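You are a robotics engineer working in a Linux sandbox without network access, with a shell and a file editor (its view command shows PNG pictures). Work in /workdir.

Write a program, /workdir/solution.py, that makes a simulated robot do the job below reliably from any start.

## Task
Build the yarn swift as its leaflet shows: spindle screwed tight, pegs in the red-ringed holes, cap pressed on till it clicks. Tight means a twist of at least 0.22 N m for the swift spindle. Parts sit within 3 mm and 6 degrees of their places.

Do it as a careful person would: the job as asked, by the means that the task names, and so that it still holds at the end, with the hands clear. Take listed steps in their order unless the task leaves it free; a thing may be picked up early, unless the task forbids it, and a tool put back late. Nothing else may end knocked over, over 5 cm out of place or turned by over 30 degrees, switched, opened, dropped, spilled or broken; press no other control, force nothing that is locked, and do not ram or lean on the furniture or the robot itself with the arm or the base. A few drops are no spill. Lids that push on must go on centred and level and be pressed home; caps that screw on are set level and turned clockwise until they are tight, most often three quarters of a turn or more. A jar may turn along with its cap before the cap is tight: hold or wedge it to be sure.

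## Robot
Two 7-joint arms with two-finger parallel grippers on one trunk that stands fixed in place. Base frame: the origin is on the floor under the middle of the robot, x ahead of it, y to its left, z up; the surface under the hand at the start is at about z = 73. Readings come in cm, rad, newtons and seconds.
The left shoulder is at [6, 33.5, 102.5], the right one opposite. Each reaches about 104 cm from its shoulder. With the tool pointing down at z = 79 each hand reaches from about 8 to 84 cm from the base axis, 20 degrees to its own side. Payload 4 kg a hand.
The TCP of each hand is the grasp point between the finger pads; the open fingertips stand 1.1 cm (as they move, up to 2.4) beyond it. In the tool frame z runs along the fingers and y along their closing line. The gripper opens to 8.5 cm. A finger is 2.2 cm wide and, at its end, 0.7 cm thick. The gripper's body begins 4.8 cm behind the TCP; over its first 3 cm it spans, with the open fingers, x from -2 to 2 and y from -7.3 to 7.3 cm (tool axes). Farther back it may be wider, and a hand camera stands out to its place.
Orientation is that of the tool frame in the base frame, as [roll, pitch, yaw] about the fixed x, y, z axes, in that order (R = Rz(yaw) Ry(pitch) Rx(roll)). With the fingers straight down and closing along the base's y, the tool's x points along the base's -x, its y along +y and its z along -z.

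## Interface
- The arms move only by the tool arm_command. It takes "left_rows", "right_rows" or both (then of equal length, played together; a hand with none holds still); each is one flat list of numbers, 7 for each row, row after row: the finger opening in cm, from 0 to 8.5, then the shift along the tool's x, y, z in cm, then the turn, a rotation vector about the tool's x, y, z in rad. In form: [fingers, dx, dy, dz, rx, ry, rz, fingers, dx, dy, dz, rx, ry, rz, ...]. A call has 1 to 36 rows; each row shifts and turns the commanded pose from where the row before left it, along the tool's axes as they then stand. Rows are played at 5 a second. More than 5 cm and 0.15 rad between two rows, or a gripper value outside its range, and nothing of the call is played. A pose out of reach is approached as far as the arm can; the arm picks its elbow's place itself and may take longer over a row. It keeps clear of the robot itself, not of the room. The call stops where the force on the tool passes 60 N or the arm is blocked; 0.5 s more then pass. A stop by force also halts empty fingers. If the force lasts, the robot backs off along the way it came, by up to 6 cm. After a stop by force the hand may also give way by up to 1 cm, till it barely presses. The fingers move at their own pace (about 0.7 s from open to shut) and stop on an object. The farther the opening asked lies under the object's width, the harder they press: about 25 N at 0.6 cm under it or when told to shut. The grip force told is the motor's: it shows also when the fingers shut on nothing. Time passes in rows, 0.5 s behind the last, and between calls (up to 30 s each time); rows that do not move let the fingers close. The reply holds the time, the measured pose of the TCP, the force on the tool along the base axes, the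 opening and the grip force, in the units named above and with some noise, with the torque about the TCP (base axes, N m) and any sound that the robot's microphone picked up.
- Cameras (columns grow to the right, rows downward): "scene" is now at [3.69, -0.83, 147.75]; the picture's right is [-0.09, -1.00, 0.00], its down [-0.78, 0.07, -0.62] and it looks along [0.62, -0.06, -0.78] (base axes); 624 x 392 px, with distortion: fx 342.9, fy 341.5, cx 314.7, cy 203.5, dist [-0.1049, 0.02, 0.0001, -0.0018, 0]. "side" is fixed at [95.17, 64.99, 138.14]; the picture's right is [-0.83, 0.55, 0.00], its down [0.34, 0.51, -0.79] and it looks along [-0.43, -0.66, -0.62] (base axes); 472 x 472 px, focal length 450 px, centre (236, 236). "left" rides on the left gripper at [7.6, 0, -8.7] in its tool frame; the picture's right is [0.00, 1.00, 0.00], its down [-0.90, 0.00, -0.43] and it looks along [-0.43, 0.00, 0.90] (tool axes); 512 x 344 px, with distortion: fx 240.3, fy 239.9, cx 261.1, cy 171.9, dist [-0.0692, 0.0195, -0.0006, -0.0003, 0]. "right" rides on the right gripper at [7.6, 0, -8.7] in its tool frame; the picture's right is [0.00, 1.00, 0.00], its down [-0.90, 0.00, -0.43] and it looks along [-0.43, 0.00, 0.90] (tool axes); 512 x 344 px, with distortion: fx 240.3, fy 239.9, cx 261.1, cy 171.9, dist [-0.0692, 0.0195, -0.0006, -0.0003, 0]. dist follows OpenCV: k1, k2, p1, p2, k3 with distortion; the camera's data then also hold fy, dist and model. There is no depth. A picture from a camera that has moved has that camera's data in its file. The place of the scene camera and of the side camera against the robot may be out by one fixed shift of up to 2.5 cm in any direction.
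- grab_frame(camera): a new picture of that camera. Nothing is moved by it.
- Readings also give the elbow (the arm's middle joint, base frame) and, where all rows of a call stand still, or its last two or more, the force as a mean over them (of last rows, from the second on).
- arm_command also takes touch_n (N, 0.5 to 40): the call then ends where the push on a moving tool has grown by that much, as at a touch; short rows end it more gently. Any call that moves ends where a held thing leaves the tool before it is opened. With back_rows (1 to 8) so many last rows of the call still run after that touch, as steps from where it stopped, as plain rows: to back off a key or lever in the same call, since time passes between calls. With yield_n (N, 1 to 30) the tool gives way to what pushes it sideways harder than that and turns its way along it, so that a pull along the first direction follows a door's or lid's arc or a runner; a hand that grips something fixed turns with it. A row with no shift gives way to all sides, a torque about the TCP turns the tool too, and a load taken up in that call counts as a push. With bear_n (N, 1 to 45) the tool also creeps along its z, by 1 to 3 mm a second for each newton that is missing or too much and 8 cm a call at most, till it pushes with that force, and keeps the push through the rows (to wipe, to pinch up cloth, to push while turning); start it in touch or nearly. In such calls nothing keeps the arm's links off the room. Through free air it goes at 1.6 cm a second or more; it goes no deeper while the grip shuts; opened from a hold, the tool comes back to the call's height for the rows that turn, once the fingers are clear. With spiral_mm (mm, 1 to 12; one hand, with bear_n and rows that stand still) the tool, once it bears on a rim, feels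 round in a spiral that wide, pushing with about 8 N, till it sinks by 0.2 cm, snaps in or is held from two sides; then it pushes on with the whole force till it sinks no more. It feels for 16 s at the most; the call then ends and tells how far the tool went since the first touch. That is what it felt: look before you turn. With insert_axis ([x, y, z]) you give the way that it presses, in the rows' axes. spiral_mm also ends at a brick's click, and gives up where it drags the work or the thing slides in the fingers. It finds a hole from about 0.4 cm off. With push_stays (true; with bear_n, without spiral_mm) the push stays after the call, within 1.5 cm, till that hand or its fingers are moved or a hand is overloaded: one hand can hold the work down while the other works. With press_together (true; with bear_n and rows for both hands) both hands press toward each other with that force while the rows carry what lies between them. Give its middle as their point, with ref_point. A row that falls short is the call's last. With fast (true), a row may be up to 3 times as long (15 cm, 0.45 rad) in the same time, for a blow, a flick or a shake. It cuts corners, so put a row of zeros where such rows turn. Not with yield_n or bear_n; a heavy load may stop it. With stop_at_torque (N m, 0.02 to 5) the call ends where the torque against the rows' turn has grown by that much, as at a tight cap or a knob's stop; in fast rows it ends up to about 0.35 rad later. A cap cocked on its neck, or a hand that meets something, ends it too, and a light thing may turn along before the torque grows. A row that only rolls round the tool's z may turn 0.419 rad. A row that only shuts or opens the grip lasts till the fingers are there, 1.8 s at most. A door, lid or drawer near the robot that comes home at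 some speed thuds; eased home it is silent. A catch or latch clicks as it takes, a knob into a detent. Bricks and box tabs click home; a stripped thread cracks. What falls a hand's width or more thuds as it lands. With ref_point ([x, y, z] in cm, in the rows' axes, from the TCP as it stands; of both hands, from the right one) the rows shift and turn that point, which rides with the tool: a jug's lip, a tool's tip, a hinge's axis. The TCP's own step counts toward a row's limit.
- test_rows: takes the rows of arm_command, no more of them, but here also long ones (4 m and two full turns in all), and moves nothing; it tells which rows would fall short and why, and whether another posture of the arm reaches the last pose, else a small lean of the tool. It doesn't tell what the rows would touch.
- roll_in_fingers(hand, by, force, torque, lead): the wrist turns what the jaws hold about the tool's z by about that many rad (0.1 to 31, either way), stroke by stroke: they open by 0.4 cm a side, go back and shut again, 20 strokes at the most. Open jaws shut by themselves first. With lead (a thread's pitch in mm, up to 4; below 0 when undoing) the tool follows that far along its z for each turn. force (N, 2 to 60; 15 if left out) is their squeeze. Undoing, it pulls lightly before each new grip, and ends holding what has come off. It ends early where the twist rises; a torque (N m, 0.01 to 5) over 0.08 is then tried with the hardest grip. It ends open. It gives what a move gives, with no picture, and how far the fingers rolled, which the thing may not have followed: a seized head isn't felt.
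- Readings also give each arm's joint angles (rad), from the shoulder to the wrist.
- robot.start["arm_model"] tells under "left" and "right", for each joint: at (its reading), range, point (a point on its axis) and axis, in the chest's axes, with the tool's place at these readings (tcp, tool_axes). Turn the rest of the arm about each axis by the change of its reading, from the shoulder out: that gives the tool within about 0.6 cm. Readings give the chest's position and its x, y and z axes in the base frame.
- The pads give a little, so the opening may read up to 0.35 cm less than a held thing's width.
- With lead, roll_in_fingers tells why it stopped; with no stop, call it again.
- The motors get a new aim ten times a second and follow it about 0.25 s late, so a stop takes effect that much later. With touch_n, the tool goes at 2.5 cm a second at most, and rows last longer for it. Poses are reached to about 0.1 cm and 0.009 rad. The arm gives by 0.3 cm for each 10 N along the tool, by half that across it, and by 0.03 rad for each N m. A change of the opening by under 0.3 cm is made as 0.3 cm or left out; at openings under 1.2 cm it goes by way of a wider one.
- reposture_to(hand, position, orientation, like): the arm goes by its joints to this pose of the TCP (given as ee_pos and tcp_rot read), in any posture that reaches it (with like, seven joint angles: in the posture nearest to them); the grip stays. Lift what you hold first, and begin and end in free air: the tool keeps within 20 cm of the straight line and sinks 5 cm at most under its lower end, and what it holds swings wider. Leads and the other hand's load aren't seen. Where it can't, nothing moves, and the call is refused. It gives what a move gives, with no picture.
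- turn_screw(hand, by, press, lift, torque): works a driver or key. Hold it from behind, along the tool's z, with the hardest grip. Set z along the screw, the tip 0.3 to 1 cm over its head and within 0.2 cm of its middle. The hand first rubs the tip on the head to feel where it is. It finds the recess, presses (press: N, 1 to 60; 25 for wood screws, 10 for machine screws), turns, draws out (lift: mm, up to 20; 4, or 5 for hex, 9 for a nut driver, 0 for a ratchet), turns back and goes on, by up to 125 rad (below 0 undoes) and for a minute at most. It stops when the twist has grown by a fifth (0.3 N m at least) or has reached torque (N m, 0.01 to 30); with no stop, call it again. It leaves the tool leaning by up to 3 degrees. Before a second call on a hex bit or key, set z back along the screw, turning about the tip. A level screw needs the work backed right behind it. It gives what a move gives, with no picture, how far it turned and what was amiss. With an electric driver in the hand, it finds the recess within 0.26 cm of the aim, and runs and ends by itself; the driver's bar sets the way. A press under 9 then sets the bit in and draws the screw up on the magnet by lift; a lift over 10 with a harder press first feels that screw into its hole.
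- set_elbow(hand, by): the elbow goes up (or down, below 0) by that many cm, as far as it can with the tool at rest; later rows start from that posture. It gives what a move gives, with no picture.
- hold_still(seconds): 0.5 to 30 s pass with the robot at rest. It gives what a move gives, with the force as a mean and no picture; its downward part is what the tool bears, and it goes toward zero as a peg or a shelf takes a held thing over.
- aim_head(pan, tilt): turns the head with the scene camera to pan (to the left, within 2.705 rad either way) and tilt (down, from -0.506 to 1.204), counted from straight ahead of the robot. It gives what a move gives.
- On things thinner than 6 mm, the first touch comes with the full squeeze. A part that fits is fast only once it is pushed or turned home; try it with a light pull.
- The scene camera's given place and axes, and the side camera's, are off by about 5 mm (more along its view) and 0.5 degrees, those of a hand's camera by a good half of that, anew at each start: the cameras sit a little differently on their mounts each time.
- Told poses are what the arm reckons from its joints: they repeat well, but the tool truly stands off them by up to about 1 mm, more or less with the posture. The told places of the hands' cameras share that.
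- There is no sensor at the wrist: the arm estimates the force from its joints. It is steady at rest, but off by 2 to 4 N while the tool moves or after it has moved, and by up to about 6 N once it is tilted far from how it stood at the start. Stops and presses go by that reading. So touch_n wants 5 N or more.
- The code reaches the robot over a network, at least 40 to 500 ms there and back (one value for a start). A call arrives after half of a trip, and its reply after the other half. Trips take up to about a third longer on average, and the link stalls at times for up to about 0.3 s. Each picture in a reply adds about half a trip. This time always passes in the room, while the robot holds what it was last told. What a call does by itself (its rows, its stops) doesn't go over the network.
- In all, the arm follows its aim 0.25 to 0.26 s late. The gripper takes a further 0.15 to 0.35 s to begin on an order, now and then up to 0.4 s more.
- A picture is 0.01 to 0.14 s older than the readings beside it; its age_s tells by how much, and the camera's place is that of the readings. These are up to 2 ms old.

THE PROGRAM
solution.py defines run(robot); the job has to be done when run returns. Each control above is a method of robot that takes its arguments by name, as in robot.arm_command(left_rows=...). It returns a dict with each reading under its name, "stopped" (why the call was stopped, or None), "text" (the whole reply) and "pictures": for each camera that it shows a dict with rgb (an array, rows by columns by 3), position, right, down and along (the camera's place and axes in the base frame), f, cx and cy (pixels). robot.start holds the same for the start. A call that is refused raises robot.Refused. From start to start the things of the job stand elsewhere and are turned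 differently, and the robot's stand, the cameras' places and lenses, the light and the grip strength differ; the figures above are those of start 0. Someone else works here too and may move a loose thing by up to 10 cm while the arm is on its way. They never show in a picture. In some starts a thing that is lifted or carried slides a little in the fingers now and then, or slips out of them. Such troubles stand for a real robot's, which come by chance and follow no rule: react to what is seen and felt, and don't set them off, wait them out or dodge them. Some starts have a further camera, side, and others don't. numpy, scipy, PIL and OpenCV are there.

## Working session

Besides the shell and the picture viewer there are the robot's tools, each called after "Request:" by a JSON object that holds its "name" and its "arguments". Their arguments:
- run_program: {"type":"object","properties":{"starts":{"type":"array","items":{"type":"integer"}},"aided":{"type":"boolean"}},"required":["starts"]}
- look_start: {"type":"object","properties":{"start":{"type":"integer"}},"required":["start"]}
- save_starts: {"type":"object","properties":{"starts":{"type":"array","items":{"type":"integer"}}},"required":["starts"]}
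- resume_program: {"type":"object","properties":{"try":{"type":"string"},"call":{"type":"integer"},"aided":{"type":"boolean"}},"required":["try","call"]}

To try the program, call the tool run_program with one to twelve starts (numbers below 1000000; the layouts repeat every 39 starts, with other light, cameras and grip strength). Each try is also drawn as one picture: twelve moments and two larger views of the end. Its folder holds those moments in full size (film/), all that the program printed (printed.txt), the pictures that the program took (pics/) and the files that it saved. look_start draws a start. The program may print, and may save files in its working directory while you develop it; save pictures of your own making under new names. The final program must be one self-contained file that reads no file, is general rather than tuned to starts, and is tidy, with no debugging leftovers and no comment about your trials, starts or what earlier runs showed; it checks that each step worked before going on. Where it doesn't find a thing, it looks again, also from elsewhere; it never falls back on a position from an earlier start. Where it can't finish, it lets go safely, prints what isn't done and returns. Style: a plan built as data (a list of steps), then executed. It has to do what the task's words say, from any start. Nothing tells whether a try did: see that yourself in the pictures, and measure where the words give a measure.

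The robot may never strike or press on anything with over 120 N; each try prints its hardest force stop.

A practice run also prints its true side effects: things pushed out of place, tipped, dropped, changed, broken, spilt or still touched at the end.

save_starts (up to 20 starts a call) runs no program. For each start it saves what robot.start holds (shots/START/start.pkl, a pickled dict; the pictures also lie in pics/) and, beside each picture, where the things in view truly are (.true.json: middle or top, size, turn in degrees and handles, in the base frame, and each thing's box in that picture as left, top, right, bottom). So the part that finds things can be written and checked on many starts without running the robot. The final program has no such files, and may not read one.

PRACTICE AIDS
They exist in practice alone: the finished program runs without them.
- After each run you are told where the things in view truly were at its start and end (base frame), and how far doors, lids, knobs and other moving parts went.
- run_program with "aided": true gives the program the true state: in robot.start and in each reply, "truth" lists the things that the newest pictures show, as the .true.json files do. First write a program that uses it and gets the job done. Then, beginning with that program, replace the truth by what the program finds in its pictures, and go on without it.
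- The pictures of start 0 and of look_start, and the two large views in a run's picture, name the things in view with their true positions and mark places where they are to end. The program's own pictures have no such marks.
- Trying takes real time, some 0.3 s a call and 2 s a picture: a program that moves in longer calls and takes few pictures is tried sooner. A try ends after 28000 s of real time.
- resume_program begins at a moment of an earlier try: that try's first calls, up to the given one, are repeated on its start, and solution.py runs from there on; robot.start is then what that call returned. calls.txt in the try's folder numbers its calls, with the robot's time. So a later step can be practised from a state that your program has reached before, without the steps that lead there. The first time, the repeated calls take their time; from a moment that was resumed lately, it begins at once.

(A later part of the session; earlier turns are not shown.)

```bash
cd /workdir && cat src/f_planning.py
```

```text
# ---------------------------------------------------------------- room to move

class Relief:
    """How high things stand over each spot, to keep hands and loads clear of them."""

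    STEP, CORNER, SIZE = 0.2, np.array([0.0, -90.0]), (650, 900)

    def __init__(self, things, floor):
        self.widened = {}
        self.ground = np.full(self.SIZE, floor, np.float32)
        self.top = np.zeros(self.SIZE, np.float32)
        for thing in things:
            if thing.kind == "board":
                corners = self.cells(carry(thing.pose, BOARD_CORNERS * 1.01))
                cv2.fillConvexPoly(self.ground, corners[:, ::-1].astype(np.int32), float(thing.pose[2, 3]))
            for solid in thing.shape.solids:
                self.add(solid, thing.pose)

    def add(self, solid, pose):
        corners = carry(pose, solid.corners)
        cells = self.cells(corners)
        low, high = cells.min(0), cells.max(0) + 1
        covered = np.zeros(high - low, np.uint8)
        cv2.fillConvexPoly(covered, cv2.convexHull((cells - low)[:, ::-1].astype(np.int32)), 1)
        spots = lattice(*map(range, low, high)) * self.STEP + self.CORNER
        planes = solid.planes @ inverse(pose)
        planes = planes[planes[:, 2] > 0.2]
        height = (-(spots @ planes[:, :2].T + planes[:, 3]) / planes[:, 2]).min(1, initial=corners[:, 2].max())
        patch = self.top[low[0]:high[0], low[1]:high[1]]
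        np.maximum(patch, covered * height.reshape(covered.shape), out=patch)

    def cells(self, points):
        cells = np.round((points[..., :2] - self.CORNER) / self.STEP).astype(int)
        return cells.clip(0, np.subtract(self.SIZE, 1))

    def clear(self, points, margin):
        """Whether the points, all of each set, keep that margin from things and stay off the floor."""
        if margin not in self.widened:
            disc = cv2.getStructuringElement(cv2.MORPH_ELLIPSE, (2 * round(margin / self.STEP) + 1,) * 2)
            self.widened[margin] = np.maximum(cv2.dilate(self.top, disc) + margin / 2, self.ground + 0.04)
        cells = self.cells(points)
        return (points[..., 2] > self.widened[margin][cells[..., 0], cells[..., 1]]).all(-1)

    def crowding(self, poses, opening):
        """A cost for how near the hand comes to things in these poses; infinite if it touches."""
        fingers = carry_each(poses, finger_shape(round(opening, 1)).skin())
        palm = carry_each(poses, PALM.skin(1.6))
        cost = np.where(self.clear(fingers, 0.2) & self.clear(palm - 0.4 * Z, 1.0), 0.0, np.inf)
        return cost + 1.0 * ~self.clear(fingers, 0.6) + 0.7 * ~self.clear(palm - 1.2 * Z, 2.4)


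def hand_points(arm, opening):
    """Points on the hand and its load, in the tool's frame."""
    points = [finger_shape(round(opening, 1)).skin(), PALM.skin(1.6)]
    return np.vstack(points + ([carry(arm.held.pose, arm.held.shape.skin())] if arm.held else []))


def limbs(chain, joints):
    """Points along the middle of the upper arm and the forearm, for each posture."""
    points = chain.forward(joints)[1]
    parts = np.linspace(0, 1, 7)[:, None]
    return np.concatenate([points[:, None, a] * (1 - parts) + points[:, None, b] * parts
                           for a, b in ((1, 3), (3, 5))], 1)


def apart(poses, points, other, margin):
    """For each pose, whether these points of a hand keep that margin from the other arm."""
    skin = [carry(thing.pose, thing.shape.skin(1.6)) for thing in other.body()]
    placed = carry_each(np.asarray(poses), points)
    near = cKDTree(np.vstack(skin)).query(placed, distance_upper_bound=margin)[0]
    core = cKDTree(limbs(other.chain, other.joints[None])[0]).query(placed, distance_upper_bound=margin + 5)[0]
    return np.isinf(near).all(1) & np.isinf(core).all(1)


def route(arm, goal, relief):
    """Poses that take the hand up, over things and down to the goal; None if there are none."""
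    points = hand_points(arm, max(arm.opening, arm.width))
    start, ends = arm.aim, (arm.aim[2, 3], goal[2, 3])
    ways = [(False, False), (True, False), (True, True), (False, True)]
    for over in (0, 2, 4, 6, 9, 12, 16, 20, 25, 30):
        height = min(ends) + over
        up, down = raised(start, max(height - ends[0], 0)), raised(goal, max(height - ends[1], 0))
        for about_tool, long_way in ways:
            across = sweep(up, down, about_tool, long_way)
            checked = np.array([up] + sweep(up, down, about_tool, long_way, 1.5))
            if not relief.clear(carry_each(checked, points) - 0.6 * Z, 1.6).all():
                continue
            rise = sweep(start, up, step=2.5) + [up] if up[2, 3] > ends[0] else []
            sink = [down] + sweep(down, goal, step=2.5) if down[2, 3] > ends[1] else []
            poses = rise + across + sink
            if arm.chain.can_follow(arm.joints, poses) and apart(poses, points[::3], arm.other, 2.5).all():
                return poses + [goal]
    return None


# ---------------------------------------------------------------- grips

Grip = namedtuple("Grip", "pose cost")
Transfer = namedtuple("Transfer", "cost arm hold opening goal")
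WIDTHS = {"foot": 3.4, "cross bar": 3.4, "dark arm": 3.0, "pale arm": 3.0,
          "washer": 4.0, "spindle": 4.2, "peg": 1.8, "cap": 2.6}
# For turned parts: the height that is gripped, and how far the fingertips may pass it.
HOLDS = {"washer": (0.2, (0.5, 0.1)), "spindle": (2.0, (1.0,)),
         "peg": (6.6, (1.4, 0.6, 0.0)), "cap": (1.35, (1.0, 0.6, 0.2))}
HOVER, PLAY, SQUEEZE = 5.0, (2.2, 1.0), 0.8


@lru_cache(None)
def grips(kind):
    """The tool's poses on a part, all with the fingers closing along the part's y."""
    def grip(point, tilt, beyond, cost):
        back = shift(Z * (beyond - fingertip(WIDTHS[kind])))
        return Grip(shift(point) @ turn(Y * tilt * DEG) @ DOWN @ back, cost)

    if kind in BARS:
        return [grip([along, 0, 0.2 + 1.1 * abs(np.sin(tilt * DEG))], tilt, 0, cost + (tilt / 30) ** 2)
                for along, cost in ((3.4, 0), (4.4, 0.8), (-3.4, 2.5), (-4.4, 3.3), (6.5, 4))
                for tilt in range(-30, 31, 10)]
    height, passes = HOLDS[kind]
    tilts = (-10, 0, 10, 20, 180) if kind == "washer" else np.arange(-180, 180, 11.25)
    return [grip(Z * height, tilt, beyond, n) for n, beyond in enumerate(passes) for tilt in tilts]


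def likenesses(kind, pose):
    """The poses in which a part fills the same place as in this one."""
    if kind in BARS:
        return np.array([pose, pose @ turn(Z * np.pi)])
    if abs(pose[2, 2]) < 0.95:
        pose = pose @ turn(Z * np.arctan2(pose[2, 1], pose[2, 0]))
    return np.array([pose @ turn(Z * angle) for angle in np.arange(0, 360, 15) * DEG])


def hand_costs(arm, tools, relief, opening, hover):
    """What it costs to have the tool in each pose and that far above it, and the wrist's angle."""
    costs, wrists = np.full(len(tools), np.inf), np.zeros(len(tools))
    lean = np.arccos(np.clip(-tools[:, 2, 2], -1, 1))
    fit = np.flatnonzero((lean < 62 * DEG) & (np.abs(tools[:, 2, 1]) < 0.27))
    if len(fit):
        joints, strain = arm.chain.solve(tools[fit])
        strain = (strain + arm.chain.solve(raised(tools[fit], hover))[1]) / 2
        wrists[fit] = joints[:, 6]
        fit, strain = fit[np.isfinite(strain)], strain[np.isfinite(strain)]
    if len(fit):
        costs[fit] = (strain + relief.crowding(tools[fit], opening) + (lean[fit] / (35 * DEG)) ** 2
                      + 12 * np.abs(tools[fit, 2, 1]))
    return costs, wrists


def transfers(kind, start, goals, arms, relief, goal_relief, entry=0.0):
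    """For each goal, the cheapest way to take the part from the start and set it there."""
    on_part = np.array([grip.pose for grip in grips(kind)])
    grip_costs = np.array([grip.cost for grip in grips(kind)])
    starts = likenesses(kind, start)
    if kind in BARS:
        edge = shift(Z * 0.8)
        starts = np.array([raised(pose, abs(lean) * 2.6) @ edge @ turn(X * lean) @ inverse(edge)
                           for pose in starts for lean in (0, 0.12, -0.12, 0.24, -0.24)])
    ends = np.array([likenesses(kind, goal) for goal in goals])
    picks = starts[None] @ on_part[:, None]
    best = [Transfer(np.inf, None, None, None, None)] * len(goals)
    for arm in arms:
        tries = [hand_costs(arm, picks.reshape(-1, 4, 4), relief, WIDTHS[kind] + gap, HOVER) for gap in PLAY]
        pick_costs = np.array([costs + n for n, (costs, _) in enumerate(tries)]).reshape(2, *picks.shape[:2])
        pick_wrists = tries[0][1].reshape(picks.shape[:2])
        for g in np.flatnonzero(np.isfinite(pick_costs).any((0, 2))):
            costs, wrists = hand_costs(arm, ends.reshape(-1, 4, 4) @ on_part[g], goal_relief,
                                       WIDTHS[kind] + PLAY[1], entry + 2)
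            costs, wrists = costs.reshape(ends.shape[:2]), wrists.reshape(ends.shape[:2])
            total = (grip_costs[g] + pick_costs[:, g].min(0)[:, None] + costs[:, None]
                     + 0.15 * np.abs(wrists[:, None] - pick_wrists[g][:, None])
                     + 0.05 * np.abs(pick_wrists[g] - arm.joints[6])[:, None])
            for n, table in enumerate(total):
                s, e = np.unravel_index(table.argmin(), table.shape)
                if table[s, e] < best[n].cost:
                    hold = inverse(start) @ starts[s], on_part[g]
                    opening = WIDTHS[kind] + PLAY[pick_costs[:, g, s].argmin()]
                    best[n] = Transfer(table[s, e], arm, hold, opening, ends[n, e])
    return best


# ---------------------------------------------------------------- places to look from

def viewpoints(mount, target, leans, distances):
    """Tool poses from which the hand's camera has the target in the upper middle of its picture."""
    poses = []
    for lean, distance, side, up in lattice(np.multiply(leans, DEG), distances, (-1, 1), (0.05, 0.35)):
        camera = turn(Y * lean) @ shift(Z * distance) @ turn(X * np.pi) @ turn(Z * side * np.pi / 2) @ turn(X * -up)
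        poses.append(camera @ inverse(mount))
    bearings = np.array([shift(target) @ turn(Z * angle) for angle in np.arange(0, 360, 15) * DEG])
    return (bearings[:, None] @ np.array(poses)).reshape(-1, 4, 4)


def ranked_viewpoints(arm, target, relief, blockers, leans, distances, across=None):
    """Reachable, unhindered viewpoints of the target, best first.

    With across, a direction, those that look at right angles to it are preferred.
    """
    other, tools = arm.other, viewpoints(arm.mount, target, leans, distances)
    tools = np.vstack([tools[tools[:, 2, 2] < -0.55], arm.aim[None]])
    joints, costs = arm.chain.solve(tools)
    costs += relief.crowding(raised(tools, -2.0), FULL_OPENING)
    costs += 0.02 * length((tools - arm.aim)[:, :3, 3]) + 0.1 * np.abs(joints[:, 6] - arm.joints[6])
    cameras = tools @ arm.mount
    sights = target - cameras[:, :3, 3]
    costs[((unit(sights) * cameras[:, :3, 2]).sum(1) < 0.92) | (length(sights) > max(distances) + 1)] = np.inf
    costs += 0.08 * length(sights)
    if across is not None:
        costs += 3 * (unit(sights) @ unit(across)) ** 2 + 2 * (unit(sights[:, :2]) @ unit(across[:2])) ** 2
    gaps = length(limbs(arm.chain, joints)[:, :, None] - limbs(other.chain, other.joints[None])).min((1, 2))
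    costs += np.where(gaps < 14, np.inf, np.maximum(22 - gaps, 0) * 0.2)
    fit = np.flatnonzero(np.isfinite(costs))
    around = target + np.vstack([circle(1.0, 0.3, 6), Z * 1.2])
    eyes, points = np.repeat(cameras[fit, :3, 3], len(around), 0), np.tile(around, (len(fit), 1))
    hidden = np.any([thing.hides(eyes, points) for thing in blockers], 0).reshape(-1, len(around)).sum(1)
    costs[fit] += np.where(hidden > 3, np.inf, hidden)
    for n in np.argsort(costs)[:np.isfinite(costs).sum()]:
        if apart(tools[n:n + 1], hand_points(arm, FULL_OPENING), other, 3.5)[0]:
            yield tools[n]
```

```bash
cd /workdir && cat src/g_cell.py
```

```text
# ---------------------------------------------------------------- the swift

# Where a part goes (its pose on a carrier), by which fitted parts that seat is measured, and
# the heights over the seat at which the part begins to enter, is let go, and comes to rest.
Joint = namedtuple("Joint", "carrier pose marks entry release rest", defaults=(0.0, 0.0))
BASE = ("foot", "cross bar", "spindle", "washer")
PEGS = ("peg 1", "peg 2", "peg 3", "peg 4")
ROTOR = ("dark arm", "pale arm", *PEGS, "cap")
KNOB_TOP = FOOT_HEIGHT + KNOB_HEIGHT
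PIN_LEFT, CAP_AT = PIN - WASHER_HEIGHT, ARM_HEIGHT + 0.2
THREAD, THREAD_PITCH = STUD - FOOT_HEIGHT / 2, 0.125
JOINTS = {
    "cross bar": Joint("foot", flat(0, 0, 0, 90 * DEG), BASE[:1], FOOT_HEIGHT / 2),
    "spindle": Joint("foot", flat(0, 0, FOOT_HEIGHT), BASE[:2], STUD, THREAD, THREAD),
    "washer": Joint("foot", flat(0, 0, KNOB_TOP), BASE[:3], PIN, 0.6),
    "dark arm": Joint("foot", flat(0, 0, KNOB_TOP + WASHER_HEIGHT, 45 * DEG), BASE, PIN_LEFT),
    "pale arm": Joint("dark arm", flat(0, 0, 0, 90 * DEG), ("dark arm", "spindle"), PIN_LEFT - ARM_HEIGHT / 2),
    "peg 1": Joint("dark arm", flat(RING_AT, 0, ARM_HEIGHT), ("dark arm",), TENON),
    "peg 2": Joint("dark arm", flat(-RING_AT, 0, ARM_HEIGHT), ("dark arm",), TENON),
    "peg 3": Joint("dark arm", flat(0, RING_AT, ARM_HEIGHT), ("pale arm",), TENON),
    "peg 4": Joint("dark arm", flat(0, -RING_AT, ARM_HEIGHT), ("pale arm",), TENON),
    "cap": Joint("dark arm", flat(0, 0, CAP_AT), ("pale arm", "dark arm", "spindle"), PIN_LEFT - CAP_AT),
}
PARTS = BASE + ROTOR


def kind_of(name):
    return "peg" if name in PEGS else name


def part_at(name, pose):
    return Thing(kind_of(name), SHAPES[kind_of(name)], pose)


def on_site(name):
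    """A part's pose in the finished swift, against the foot."""
    return on_site(JOINTS[name].carrier) @ JOINTS[name].pose if name in JOINTS else np.eye(4)


def nearest_likeness(kind, pose, to):
    """Of the poses in which a part fills the same place as in pose, the one nearest to another."""
    yaw = yaw_of(inverse(pose) @ to)
    return pose @ turn(Z * (np.round(yaw / np.pi) * np.pi if kind in BARS else yaw))


def room_left(sites, name, points):
    """By how much a thing's points keep out of the way of the bars that are fitted before it."""
    room = np.full(len(sites), np.inf)
    for bar_name in BARS:
        if name not in PARTS or PARTS.index(bar_name) < PARTS.index(name):
            local = np.abs(carry_each(inverse(sites @ on_site(bar_name)), points)[..., :2])
            gap = length(np.maximum(local - SHAPES[bar_name].high[:2], 0)).min(-1)
            needed = 2.0 if bar_name in BASE else 1.0 if name in BARS else 3.0
            room = np.minimum(room, gap - needed)
    return room


def footprint(thing):
    points = carry(thing.pose, thing.shape.skin(1.6))
    return points[np.unique(np.round(points[:, :2] / 1.2), axis=0, return_index=True)[1]]


def site_costs(sites, things):
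    """How ill each pose of the foot suits: for what lies in the way there, and for the reach."""
    costs = np.zeros(len(sites))
    for name, thing in things.items():
        if name != "foot":
            room = room_left(sites, name, footprint(thing))
            in_the_way = np.inf if name in PEGS or name not in PARTS else 6.0
            costs += np.where(room < 0, in_the_way, np.maximum(1 - room / 3, 0) ** 2)
    rings = carry_each(sites, np.array([place_of(on_site(peg)) for peg in PEGS]))
    costs += (np.maximum(rings[..., 0].max(1) - 70, 0) / 6) ** 2 + (sites[:, 1, 3] / 14) ** 2
    costs += (np.maximum(44 - sites[:, 0, 3], 0) / 6) ** 2
    ends = carry_each(sites, circle(10.0, count=4))
    return np.where(on_board(things["board"], ends, 1.0).all(1), costs, np.inf)


def board_poses(board, step, yaws):
    spots = lattice(np.arange(-26, 9, step), np.arange(-40, 41, step))
    return (board.pose @ np.array([flat(x, y, 0) for x, y in spots])[:, None]
            @ np.array([turn(Z * yaw * DEG) for yaw in yaws])).reshape(-1, 4, 4)


# ---------------------------------------------------------------- the work place

# Where both hands look from: offset from the middle of their half of the board, yaw and lean.
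STATIONS = (((-4, 0, 27), 80, 0), ((-10, 0, 25), 165, -10), ((-8, 0, 17), 100, 0))
FAR_STATIONS = (((-12, 20, 28), 170, 0), ((-12, 18, 28), 20, 10), ((-22, 0, 28), 110, 0))


class Cell:
    """The two arms, and what is known of the things on the table."""

    def __init__(self, robot):
        self.arms = left, right = Arm(robot, "left"), Arm(robot, "right")
        left.other, right.other = right, left
        self.things = {}
        self.built = []
        self.floor = SURFACE_GUESS + BOARD_THICKNESS

    def free_arms(self):
        return [arm for arm in self.arms if arm.held is None]

    def all_but(self, *names):
        return [thing for name, thing in self.things.items() if name not in names]

    def relief(self, *without):
        return Relief(self.all_but(*without), self.floor - BOARD_THICKNESS)

    def seat(self, name):
        """Where a part belongs, as the swift now stands or is going to."""
        carrier = JOINTS[name].carrier
        return (self.things[carrier].pose if carrier in self.built else self.seat(carrier)) @ JOINTS[name].pose

    def move_built(self, name, motion):
        """Books a level motion of a fitted part: its group follows, and the other keeps to the axis."""
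        group, hub = BASE if name in BASE else ROTOR, place_of(self.things["foot"].pose)
        along = shift((carry(motion, hub) - hub) * [1, 1, 0])
        turned_along = along @ shift(hub) @ turn(Z * yaw_of(motion)) @ shift(-hub)
        for part in self.built:
            thing = self.things[part]
            self.things[part] = thing.at((turned_along if part in group else along) @ thing.pose)

    # ------------------------------------------------------------ moving

    def rest_pose(self, arm):
        return pointing((43, arm.sign * 46, self.floor + 26), arm.sign * 120 * DEG)

    def travel(self, arm, goal):
        """Takes the hand over things to the goal; the other one gives way if it must."""
        relief = self.relief()
        poses = route(arm, goal, relief)
        for giving_way in (arm.other, arm):
            if poses is None and giving_way.held is None:
                self.park(giving_way)
                poses = route(arm, goal, relief)
        if poses is None:
            raise Setback(f"the {arm.side} hand has no free way")
        if not fly({arm: poses}):
            raise Setback(f"the {arm.side} hand did not get there ({arm.stopped or 'out of reach'})")

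    def park(self, arm):
        """Takes an empty hand out of the way, into an easy posture."""
        goal = self.rest_pose(arm)
        if length(place_of(arm.pose - goal)) > 1:
            poses = route(arm, goal, self.relief())
            fly({arm: poses or sweep(arm.aim, raised(arm.aim, max(goal[2, 3] + 6 - arm.aim[2, 3], 0)))})
        self.unwind(arm, goal)

    def unwind(self, arm, goal):
        """Goes to the goal by the joints, if the posture is far from the easy one there."""
        now, easy = arm.chain.solve([arm.aim, goal])[0]
        if np.abs(arm.joints - now)[:6].max() > 1.1 or abs(arm.joints[6] - easy[6]) > 3:
            arm.call("reposture_to", position=place_of(goal).tolist(), like=easy.tolist(),
                     orientation=Rotation.from_matrix(goal[:3, :3]).as_euler("xyz").tolist())

    # ------------------------------------------------------------ looking

    def look_from(self, centres, offset, yaw, lean):
        """One view from each free hand, in mirrored poses beside the two centres."""
        relief, moves = self.relief(), {}
        for arm, centre in zip(self.arms, centres):
            if arm.held is None:
                goal = pointing(centre + np.multiply(offset, (1, arm.sign, 1)), arm.sign * yaw * DEG,
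                                lean * DEG, arm.sign * yaw * DEG)
                arm.opening = FULL_OPENING
                if arm.pose[2, 3] > self.floor + 22:
                    self.unwind(arm, goal)
                moves[arm] = route(arm, goal, relief) or [arm.aim]
        fly(moves)
        return [arm.look() for arm in moves]

    def halves(self):
        return carry(self.things["board"].pose, [(-8, 22, 0), (-8, -22, 0)])

    def survey(self):
        """Finds the board, learns how the cameras sit on the hands, and finds all the parts."""
        self.things = {}
        high = self.floor + 33
        fly({arm: sweep(arm.aim, raised(arm.aim, max(high - arm.aim[2, 3], 0))) for arm in self.arms})
        pairs, board = [], None
        for x, yaw, lean in ((46, 20, 12), (52, 90, 0), (40, 40, 25)):
            pairs.append(self.look_from(np.zeros((2, 3)), (x, 26, high), yaw, lean))
            board = find_board(sum(pairs, []), self.floor)
            if board:
                break
        if board is None:
            raise Setback("the green board does not show")
        self.set_board(board)
        pairs += [self.look_from(self.halves(), *station) for station in STATIONS]
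        by_hand, views = list(zip(*pairs)), sum(pairs, [])
        self.set_mounts(by_hand, [rough_mount(own) for own in by_hand])
        self.find_loose(BARS, views)
        bars = [self.things[name] for name in BARS if name in self.things]
        mounts, higher = calibrate(by_hand, bars, [self.things["leaflet"]])
        self.set_mounts(by_hand, mounts)
        self.floor += higher
        self.things = {}
        self.set_board(find_board(views, self.floor) or board)
        self.find_loose(BARS + PEGS + ("washer", "spindle", "cap"), views)

    def set_mounts(self, views_by_hand, mounts):
        for arm, views, mount in zip(self.arms, views_by_hand, mounts):
            arm.mount = mount
            for view in views:
                view.mount = mount

    def set_board(self, board):
        self.things["board"] = board
        self.things["leaflet"] = part_at("leaflet", board.pose @ shift(LEAFLET_AT))

    def find_loose(self, names, views):
        for name in names:
            found = find(kind_of(name), views, self.things["board"], self.all_but("board", name))
            if found:
                self.things[name] = found

    def locate(self, name, views):
        """Measures a part, with all that is fixed to it. Tells whether it is still about where it was."""
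        group = [part for part in self.built if (part in BASE) == (name in BASE)] if name in self.built else [name]
        spread = (0.5, 0.5, 0.1 if name in self.built else 0, 0, 0, 0.06)
        things = [self.things[part] for part in group]
        motion, share, amount = refit(things, views, self.all_but(*group), spread, (12, 4, 3, 2))
        if share < 0.42 or amount < 20:
            return False
        if name in self.built:
            self.move_built(name, motion)
        else:
            self.things[name] = self.things[name].at(motion @ self.things[name].pose)
        return True

    def find_again(self, name, views):
        """Measures a part, or seeks it all over the views. Tells whether it was found."""
        if name in self.things and self.locate(name, views):
            return True
        board, kind = self.things["board"], kind_of(name)
        if name in self.built:
            last = self.things[name].pose
            found = find(kind, views, board, self.all_but("board", *self.built), last[2, 3] - self.floor)
            if found:
                self.move_built(name, nearest_likeness(kind, found.pose, last) @ inverse(last))
        else:
            found = find(kind, views, board, self.all_but("board", name))
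            if found:
                self.things[name] = found
        return found is not None

    def search(self, names, places=()):
        """Looks for parts: near these places, then over the board, then round it."""
        def lookouts():
            for target in places:
                for arm in sorted(self.free_arms(), key=lambda arm: -arm.sign * target[1]):
                    if self.watch(arm, target, (10, 25, 40), (28, 34)):
                        yield [arm.look()]
                        break
            for arm in self.free_arms():
                self.park(arm)
            for station in STATIONS + FAR_STATIONS:
                yield self.look_from(self.halves(), *station)

        missing, views = list(names), []
        for new in lookouts():
            views += new
            missing = [name for name in missing if not self.find_again(name, views)]
            if not missing:
                return
        raise Setback(f"the {missing[0]} does not show anywhere")

    def watch(self, arm, target, leans=(32, 45, 58), distances=(19, 23, 28, 33), across=None):
        """Brings the hand's camera to where it sees the target well."""
        blockers = arm.other.body()[:2]
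        blockers += [thing for thing in self.things.values() if thing.distance(target[None])[0] > 2.5]
        arm.opening = FULL_OPENING
        relief = self.relief()
        for tool in islice(ranked_viewpoints(arm, target, relief, blockers, leans, distances, across), 12):
            if np.allclose(tool, arm.aim) and arm.width > FULL_OPENING - 0.2:
                return True
            poses = route(arm, tool, relief)
            if poses and fly({arm: poses}):
                return True
        return False

    def compare(self, name, part, views, frame, spread):
        """Measures a part, free to move by that spread in that frame, and the parts that it goes on.

        Returns its pose and its seat in the first view's reckoning, or None for a pose if it is not there.
        """
        seat, marks = self.seat(name), JOINTS[name].marks
        spreads, sights = [], []
        part_links = [unknown(spreads, spread, frame)]
        mark_links = group_links(spreads, [self.things[mark] for mark in marks], (0.3, 0.3, 0.08, 0.002, 0.002, 0.03), seat)
        for n, view in enumerate(views):
            astray = [unknown(spreads, (0.15,) * 3 + (0.003,) * 3, shift(place_of(seat)), -1)] if n else []
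            hands = [thing for thing in view.hands if thing.kind not in SHAPES]
            sights.append(Sight(view, part, hands + self.all_but(name), part_links + astray))
            sights += [Sight(view, self.things[mark], hands + [part] + self.all_but(mark, name), links + astray)
                       for mark, links in zip(marks, mark_links)]
        values, scores = adjust(sights, spreads, (12, 4, 3, 2, 2))
        is_part = np.array([sight.thing is part for sight in sights])
        part_shows, marks_show = (np.dot(scores[which].sum(0), (1, -0.4)) > 0 for which in (is_part, ~is_part))
        if not marks_show:
            raise Setback(f"the {marks[0]} is not where it was")
        measured = seat @ twist(values[1])
        self.move_built(marks[0], measured @ inverse(seat))
        return frame @ twist(values[0]) @ inverse(frame) @ part.pose if part_shows else None, measured

    def measure(self, arm, views):
        """Measures how the held part sits in the fingers. Returns its seat, as the first view has it."""
        name, tool = arm.held_name, views[0].tool
        pose, seat = self.compare(name, arm.held.at(tool @ arm.held.pose), views, tool @ shift(Z * 1.5),
                                  (0.3, 0.04, 0.3, 0.008, 0.05, 0.008))
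        if pose is None:
            raise Setback(f"the {name} does not sit in the fingers as it should")
        arm.held = arm.held.at(inverse(tool) @ pose)
        return seat

    def confirm(self, name, views, height=0.0):
        """Checks that a part is in its seat, about that high over it, and books it as fitted.

        Returns how high it stands.
        """
        expected = part_at(name, raised(self.seat(name), height))
        pose, seat = self.compare(name, expected, views, expected.pose, (0.1, 0.1, 0.3, 0.02, 0.02, 0.02))
        self.built = [part for part in self.built if part != name]
        self.things.pop(name, None)
        if pose is None:
            raise Setback(f"the {name} does not show in its seat")
        height = np.clip(pose[2, 3] - seat[2, 3], 0, JOINTS[name].rest)
        off = inverse(raised(seat, height)) @ pose
        if length(place_of(off)) > 0.28 or length(rotation_vector(off)) > 0.1:
            self.things[name] = expected.at(pose)
            raise Setback(f"the {name} is {length(place_of(off)):.1f} cm off its seat")
        self.things[name] = expected.at(raised(self.seat(name), height))
        self.built.append(name)
        return height

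    # ------------------------------------------------------------ handling

    def pick(self, name, transfer):
        """Takes a part from where it lies and lifts it clear."""
        arm, (spin, grip) = transfer.arm, transfer.hold
        planned = self.things[name].pose
        arm.opening = transfer.opening
        self.travel(arm, raised(planned @ spin @ grip, HOVER))
        if not self.locate(name, [arm.look()]):
            raise Setback(f"the {name} is not where it was")
        part = self.things[name]
        tool = part.pose @ spin @ grip
        arm.go(raised(tool, HOVER - 1))
        if not arm.go(tool, step=0.5, touch_n=8) and arm.pose[2, 3] > tool[2, 3] + 0.3:
            raise Setback(f"the fingers met something above the {name}")
        arm.fingers(WIDTHS[part.kind] - SQUEEZE)
        if not arm.grips(WIDTHS[part.kind]):
            raise Setback(f"the fingers did not close on the {name}")
        arm.held, arm.held_name = self.things.pop(name).at(inverse(grip)), name
        if not arm.go(raised(arm.aim, 3.0), step=0.8):
            raise Setback(f"the {name} did not come up ({arm.stopped})")

    def let_go(self, arm):
        """Opens the fingers and lifts them off the part."""
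        part, arm.held = arm.held.at(arm.pose @ arm.held.pose), None
        self.things[arm.held_name] = part
        arm.fingers(WIDTHS[part.kind] + PLAY[1])
        arm.go(raised(arm.aim, HOVER), step=1.2)

    def set_down(self, arm, goal):
        """Carries the held part to a pose on the board and leaves it there."""
        tool = goal @ inverse(arm.held.pose)
        self.travel(arm, raised(tool, 1.5))
        if not arm.go(raised(tool, -0.15), step=0.2, touch_n=6) and arm.pose[2, 3] > tool[2, 3] + 0.5:
            raise Setback(f"the {arm.held_name} met something on its way down")
        self.let_go(arm)
        self.things[arm.held_name].pose = goal

    def line_up(self, arm, tool, seat, height):
        """Brings the held part, last seen with the tool at that pose, that high over its seat.

        Returns how far it was off to the side.
        """
        now = tool @ arm.held.pose
        goal = raised(nearest_likeness(arm.held.kind, seat, now), height)
        wanted = goal @ inverse(now) @ arm.pose
        nose, misses = carry(arm.held.pose, Z * arm.held.shape.low[2]), []
        for gain in (1.0, 0.8, 0.6):
            off, miss = inverse(arm.pose) @ wanted, carry(wanted, nose) - carry(arm.pose, nose)
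            misses.append(length(miss[:2]))
            if misses[-1] < 0.04 and abs(miss[2]) < 0.2 and length(rotation_vector(off)) < 0.01:
                break
            arm.go(arm.aim @ twist(gain * np.r_[place_of(off), rotation_vector(off)]), step=0.6)
        return misses[0]
```

```bash
cd /workdir && cat src/h_job.py src/i_plan.py
```

```text
# ---------------------------------------------------------------- the steps

TWIST, PUSHES = 0.3, (28, 40)
# What a hand sweeps as it rolls about its fingers, in the tool's frame.
ROLLING_HAND = Shape([rod((4.5, 2.4), (7.5, -4), (7.5, -8)), rod((10.3, -7.5), (10.3, -16)),
                      rod((4.7, -16), (4.7, -35))])


class Job(Cell):
    """The steps of the plan. Each one checks its outcome, and raises a Setback if it failed."""

    def holder_of(self, name):
        return next((arm for arm in self.arms if arm.held and arm.held_name == name), None)

    def ways(self, name, start, goals, entry=0.0):
        relief = self.relief(name)
        return transfers(kind_of(name), start, goals, self.arms, relief, relief, entry)

    def free_poses(self, name, part, site, any_way_up=False):
        """Poses on the board in which a part is out of the way, at the nearest few spots."""
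        board, yaws = self.things["board"], np.arange(0, 180 if name in BARS else 360, 30)
        rests = [lying(part.kind, 0, 0, 0, 0)] if part.kind in BODIES else []
        if any_way_up or part.kind not in ("peg", "spindle"):
            rests.append(shift(-Z * part.shape.low[2]))
        poses = np.vstack([board_poses(board, 3.0, yaws) @ rest for rest in rests])
        points = carry_each(poses, part.shape.skin(1.6))
        relief = Relief(self.all_but(name), self.floor - 1)
        fit = on_board(board, points, -1.0 if name in BARS else 3.0).all(1)
        fit &= relief.clear(points * [1, 1, 0] + Z * (self.floor + 1.2), 2.2)
        poses, points = poses[fit], points[fit]
        if site is not None:
            poses = poses[[room_left(site[None], name, some)[0] > 1 for some in points]]
        middles = carry_each(poses, ((part.shape.low + part.shape.high) / 2)[None])[:, 0]
        far = length(middles - middle_of(part)) + np.maximum(middles[:, 0] - 62, 0)
        return poses[np.argsort(far)[:48]]

    def set_aside(self, name, site):
        """Lays a part out of the way, so that it can be fitted from there with one grip."""
        seat = self.seat(name) if self.built else site @ on_site(name)
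        goals = self.free_poses(name, self.things[name], site)
        if not len(goals):
            raise Setback(f"there is no room to lay the {name} down")
        there, onward = (self.ways(name, start, goals) for start in (self.things[name].pose, seat))
        costs = [first.cost + min(second.cost, 40) for first, second in zip(there, onward)]
        if not np.isfinite(min(costs)):
            raise Setback(f"no hand can take the {name} as it lies")
        way = there[np.argmin(costs)]
        self.pick(name, way)
        self.set_down(way.arm, way.goal)

    def make_room(self, site):
        for name in PARTS[1:]:
            loose = name in self.things and name not in self.built
            if loose and room_left(site[None], name, footprint(self.things[name]))[0] < -0.7:
                self.set_aside(name, site)

    def set_out(self, name):
        """Puts the foot where there is room for the whole swift, unless it lies there already."""
        missing = [part for part in PARTS if part not in self.things]
        if missing:
            self.search(missing)
        foot = self.things[name].pose
        sites = np.vstack([foot[None], board_poses(self.things["board"], 1.5, np.arange(0, 180, 15))])
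        costs = site_costs(sites, self.things) + 1.5 * (np.arange(len(sites)) > 0)
        if costs.argmin() > 0:
            best = np.argsort(costs)[:6]
            self.make_room(sites[best[0]])
            costs[best] = site_costs(sites[best], self.things)
            ways = self.ways(name, foot, sites[best])
            way = ways[np.argmin(costs[best] + [0.3 * way.cost for way in ways])]
            if way.arm is None:
                raise Setback(f"no hand can take the {name} as it lies")
            self.pick(name, way)
            self.set_down(way.arm, way.goal)
            if not self.locate(name, [way.arm.look()]):
                raise Setback(f"the {name} is not where it was put")
        self.built = [name]

    def fetch(self, name):
        """Takes a part with a grip that can fit it, laying it down anew first if it must."""
        site, entry = self.things["foot"].pose, JOINTS[name].entry
        self.make_room(site)
        for _ in range(3):
            way = self.ways(name, self.things[name].pose, [self.seat(name)], entry)[0]
            if way.cost < 12:
                break
            self.set_aside(name, site)
        if way.arm is None:
            raise Setback(f"no grip serves to fit the {name}")
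        self.pick(name, way)
        way.arm.destination = inverse(self.seat(name)) @ way.goal
        return way.arm

    def bring_over(self, arm, name):
        """Holds a part just over its seat, lined up by both cameras. Returns the seat."""
        entry, helper = JOINTS[name].entry, arm.other
        self.travel(arm, raised(self.seat(name) @ arm.destination @ inverse(arm.held.pose), entry + 1.4))
        mouth = place_of(self.seat(name)) + Z * (entry + arm.held.shape.low[2] + 0.4)
        watching = self.watch(helper, mouth, across=mouth - place_of(arm.pose @ arm.mount))
        for rounds in range(4):
            views = [arm.look()] + [helper.look()] * watching
            seat = self.measure(arm, views)
            if self.line_up(arm, views[0].tool, seat, entry + 0.35) < 0.12 and rounds:
                break
        return seat

    def fit(self, name):
        """Lowers a part into its seat and lets it go."""
        arm, joint = self.holder_of(name) or self.fetch(name), JOINTS[name]
        seat = self.bring_over(arm, name)

        def height():
            return (arm.pose @ arm.held.pose)[2, 3] - seat[2, 3]

        for hand in self.arms:
            hand.heard_click = False
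        arm.go(raised(arm.aim, joint.release - height() - 0.2), step=0.15, touch_n=6)
        if height() > joint.release + 0.3:
            raise Setback(f"the {name} did not go in")
        self.let_go(arm)
        self.confirm(name, [arm.look(), arm.other.look()], joint.rest)

    def holds(self, arm, sweeping):
        """Grips on the ends of the base that keep clear of a rolling hand, with their costs."""
        tools = np.array([self.things[name].pose @ turn(Z * end) @ shift([8.3, 0, 0.25 + 1.1 * np.sin(tilt)])
                          @ turn(Y * tilt) @ DOWN @ turn(Z * roll) @ shift(-Z * fingertip(WIDTHS[name]))
                          for name in BASE[:2] for end in (0, np.pi) for roll in (0, np.pi)
                          for tilt in np.arange(25, 61, 5) * DEG])
        costs, _ = hand_costs(arm, tools, self.relief(*BASE[:2]), WIDTHS["foot"] + PLAY[1], HOVER)
        points = hand_points(arm, WIDTHS["foot"])
        gaps = np.array([sweeping.distance(carry(tool, points)).min() for tool in tools])
        costs += np.where(gaps < 1.5, np.inf, 4 - gaps) - 0.15 * arm.sign * tools[:, 1, 3]
        return tools, costs

    def tighten(self, name):
        """Screws the spindle down with one hand while the other keeps the base from turning."""
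        knob = raised(self.seat(name), 1.3 + fingertip(WIDTHS[name]))
        turning = np.array([pose @ DOWN for pose in likenesses(name, knob)])
        plans = []
        for arm in self.arms:
            costs, wrists = hand_costs(arm, turning, self.relief(name), WIDTHS[name] + PLAY[0], HOVER)
            costs += 0.3 * np.abs(wrists)
            holds, hold_costs = self.holds(arm.other, Thing("palm", ROLLING_HAND, turning[0]))
            plans.append((costs.min() + hold_costs.min(), arm, turning[costs.argmin()], holds[hold_costs.argmin()]))
        cost, arm, tool, hold = min(plans, key=lambda plan: plan[0])
        if not np.isfinite(cost):
            raise Setback("the hands cannot both get at the base")
        helper, foot = arm.other, self.things["foot"]
        tool, hold = inverse(foot.pose) @ tool, inverse(foot.pose) @ hold

        def close_in(hand, grip, opening):
            hand.opening = opening
            self.travel(hand, raised(self.things["foot"].pose @ grip, HOVER))
            if not self.locate("foot", [hand.look()]):
                raise Setback("the base is not where it was")
            goal = self.things["foot"].pose @ grip
            hand.go(raised(goal, HOVER - 1))
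            if not hand.go(goal, step=0.5, touch_n=8) and hand.pose[2, 3] > goal[2, 3] + 0.3:
                raise Setback("the fingers met something above the base")

        close_in(helper, hold, WIDTHS["foot"] + PLAY[1])
        helper.fingers(WIDTHS["foot"] - SQUEEZE)
        if not helper.grips(WIDTHS["foot"]):
            raise Setback("the fingers did not close on the base")
        close_in(arm, tool, WIDTHS[name] + PLAY[0])
        for _ in range(5):
            arm.call("roll_in_fingers", by=31.0, force=20, torque=TWIST, lead=10 * THREAD_PITCH)
            if arm.stopped:
                break
        tight = "torque asked" in (arm.stopped or "")
        arm.fingers(WIDTHS[name] + PLAY[1])
        helper.fingers(WIDTHS["foot"] + PLAY[1])
        arm.go(raised(arm.aim, HOVER + 1), step=1.5)
        helper.go(raised(helper.aim, HOVER), step=1.5)
        if self.confirm(name, [arm.look(), helper.look()]) > 0.25 or not tight:
            raise Setback(f"the {name} is not tight yet")

    def press(self, name):
        """Pushes the cap home with shut fingertips, till it clicks."""
        if any(arm.heard_click for arm in self.arms):
            return
        tops = likenesses(name, raised(self.seat(name), CAP_HEIGHT))
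        tools = np.vstack([tops @ turn(Y * tilt * DEG) @ DOWN @ shift(-Z * fingertip(0)) for tilt in (0, -12, 12)])
        plans = []
        for arm in self.arms:
            costs, wrists = hand_costs(arm, tools, self.relief(name), 0, HOVER)
            costs += 0.15 * np.abs(wrists - arm.joints[6]) + 0.05 * length(place_of(arm.pose - tops[0]))
            plans.append((costs.min(), arm, tools[costs.argmin()]))
        cost, arm, tool = min(plans, key=lambda plan: plan[0])
        if not np.isfinite(cost):
            raise Setback(f"no hand can get at the {name}")
        self.travel(arm, raised(tool, 3.0))
        arm.fingers(0)
        arm.go(raised(tool, 0.6), step=0.6)
        for push in PUSHES:
            arm.go(raised(tool, -2.0), step=0.1, touch_n=push)
            arm.go(raised(tool, 0.6), step=0.6)
            if arm.heard_click:
                break
        arm.go(raised(tool, HOVER), step=1.2)
        arm.fingers(FULL_OPENING)
        self.confirm(name, [arm.look(), arm.other.look()])
        if not arm.heard_click:
            raise Setback(f"the {name} did not click")

    def inspect(self, _):
        """Looks at the whole swift from both sides, to see that nothing has come out of it."""
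        hub = place_of(self.seat("cap"))
        views = [arm.look() for arm in self.arms if self.watch(arm, hub, (25, 38), (36, 42))]
        if not (views and self.locate("foot", views) and self.locate("dark arm", views)):
            raise Setback("the swift is not where it was")
        for name in (*PEGS, "cap"):
            spread = (0.1,) * 3 + (0.01,) * 3
            _, share, amount = refit([self.things[name]], views, self.all_but(name), spread, (4, 3, 2))
            if share < 0.25 and amount > 5 * share:
                self.built.remove(name)
                del self.things[name]
                raise Setback(f"the {name} does not show in its seat")

    def stand_clear(self, _):
        for arm in self.arms:
            self.park(arm)

    def put_down(self, arm):
        """Leaves the held part on a free spot of the board."""
        part = arm.held.at(arm.pose @ arm.held.pose)
        goals = self.free_poses(arm.held_name, part, self.things["foot"].pose if self.built else None, True)
        goals = np.array([likenesses(part.kind, goal) for goal in goals]).reshape(-1, 4, 4)
        costs, _ = hand_costs(arm, goals @ inverse(arm.held.pose), self.relief(), WIDTHS[part.kind] + PLAY[1], 2.0)
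        if not np.isfinite(costs).any():
            raise Setback(f"there is no room to lay the {arm.held_name} down")
        self.set_down(arm, goals[costs.argmin()])

    def give_up(self, arm):
        """Empties the hand, if need be right below where it is, and takes it away."""
        try:
            if arm.held:
                self.put_down(arm)
        except Setback:
            arm.go(raised(arm.aim, self.floor - arm.aim[2, 3]), step=0.4, touch_n=6)
            self.let_go(arm)
        self.park(arm)

    def look_round(self, _):
        self.survey()

    def recover(self, name):
        """After a setback: frees the hands, and looks for the part and the swift again."""
        places = []
        for arm in self.arms:
            if arm.held and arm.width < WIDTHS[arm.held.kind] - 0.5:
                places.append(np.r_[place_of(arm.pose @ arm.held.pose)[:2], self.floor])
                arm.held = None
            if arm.held is None and arm.width < FULL_OPENING - 1:
                arm.fingers(arm.width + 1.5)
            if arm.pose[2, 3] < self.floor + 22:
                arm.go(raised(arm.aim, 5.0), step=1.2)
        if "board" in self.things:
            sought = [part for part in ("foot", "dark arm") if part in self.built]
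            sought += [name] if name in PARTS and name not in self.built and not self.holder_of(name) else []
            places += [place_of(self.things[part].pose) for part in sought[::-1] if part in self.things]
            self.search(sought, places)


# ---------------------------------------------------------------- the plan

Step = namedtuple("Step", "action part")
PLAN = [
    Step("look_round", "parts"),
    Step("set_out", "foot"),
    Step("fit", "cross bar"),
    Step("fit", "spindle"),
    Step("tighten", "spindle"),
    Step("fit", "washer"),
    Step("fit", "dark arm"),
    Step("fit", "pale arm"),
    *(Step("fit", peg) for peg in PEGS),
    Step("fit", "cap"),
    Step("press", "cap"),
    Step("inspect", "swift"),
    Step("stand_clear", "hands"),
]
ATTEMPTS = 6


def in_words(step):
    return f"{step.part} ({step.action.replace('_', ' ')})"


def carry_out(job, steps, refusal, done=()):
    """Works through the steps, looking again after each setback. Returns those that are left."""
    setbacks, shaken = Counter(), False
    while True:
        done = [step for step in done if step.part in job.built or step.part not in PARTS]
        left = [step for step in steps if step not in done]
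        if not left or setbacks[left[0]] == ATTEMPTS:
            return left
        step = left[0]
        try:
            if shaken:
                job.recover(step.part)
                shaken = False
            else:
                getattr(job, step.action)(step.part)
                done.append(step)
        except (Setback, refusal) as trouble:
            print(f"{in_words(step)}: {trouble}")
            setbacks[step] += 1
            shaken = True


def run(robot):
    job = Job(robot)
    left = carry_out(job, PLAN, robot.Refused)
    if left:
        print("Not done:", ", ".join(map(in_words, left)))
        for arm in job.arms:
            with suppress(Setback, robot.Refused):
                job.give_up(arm)
```

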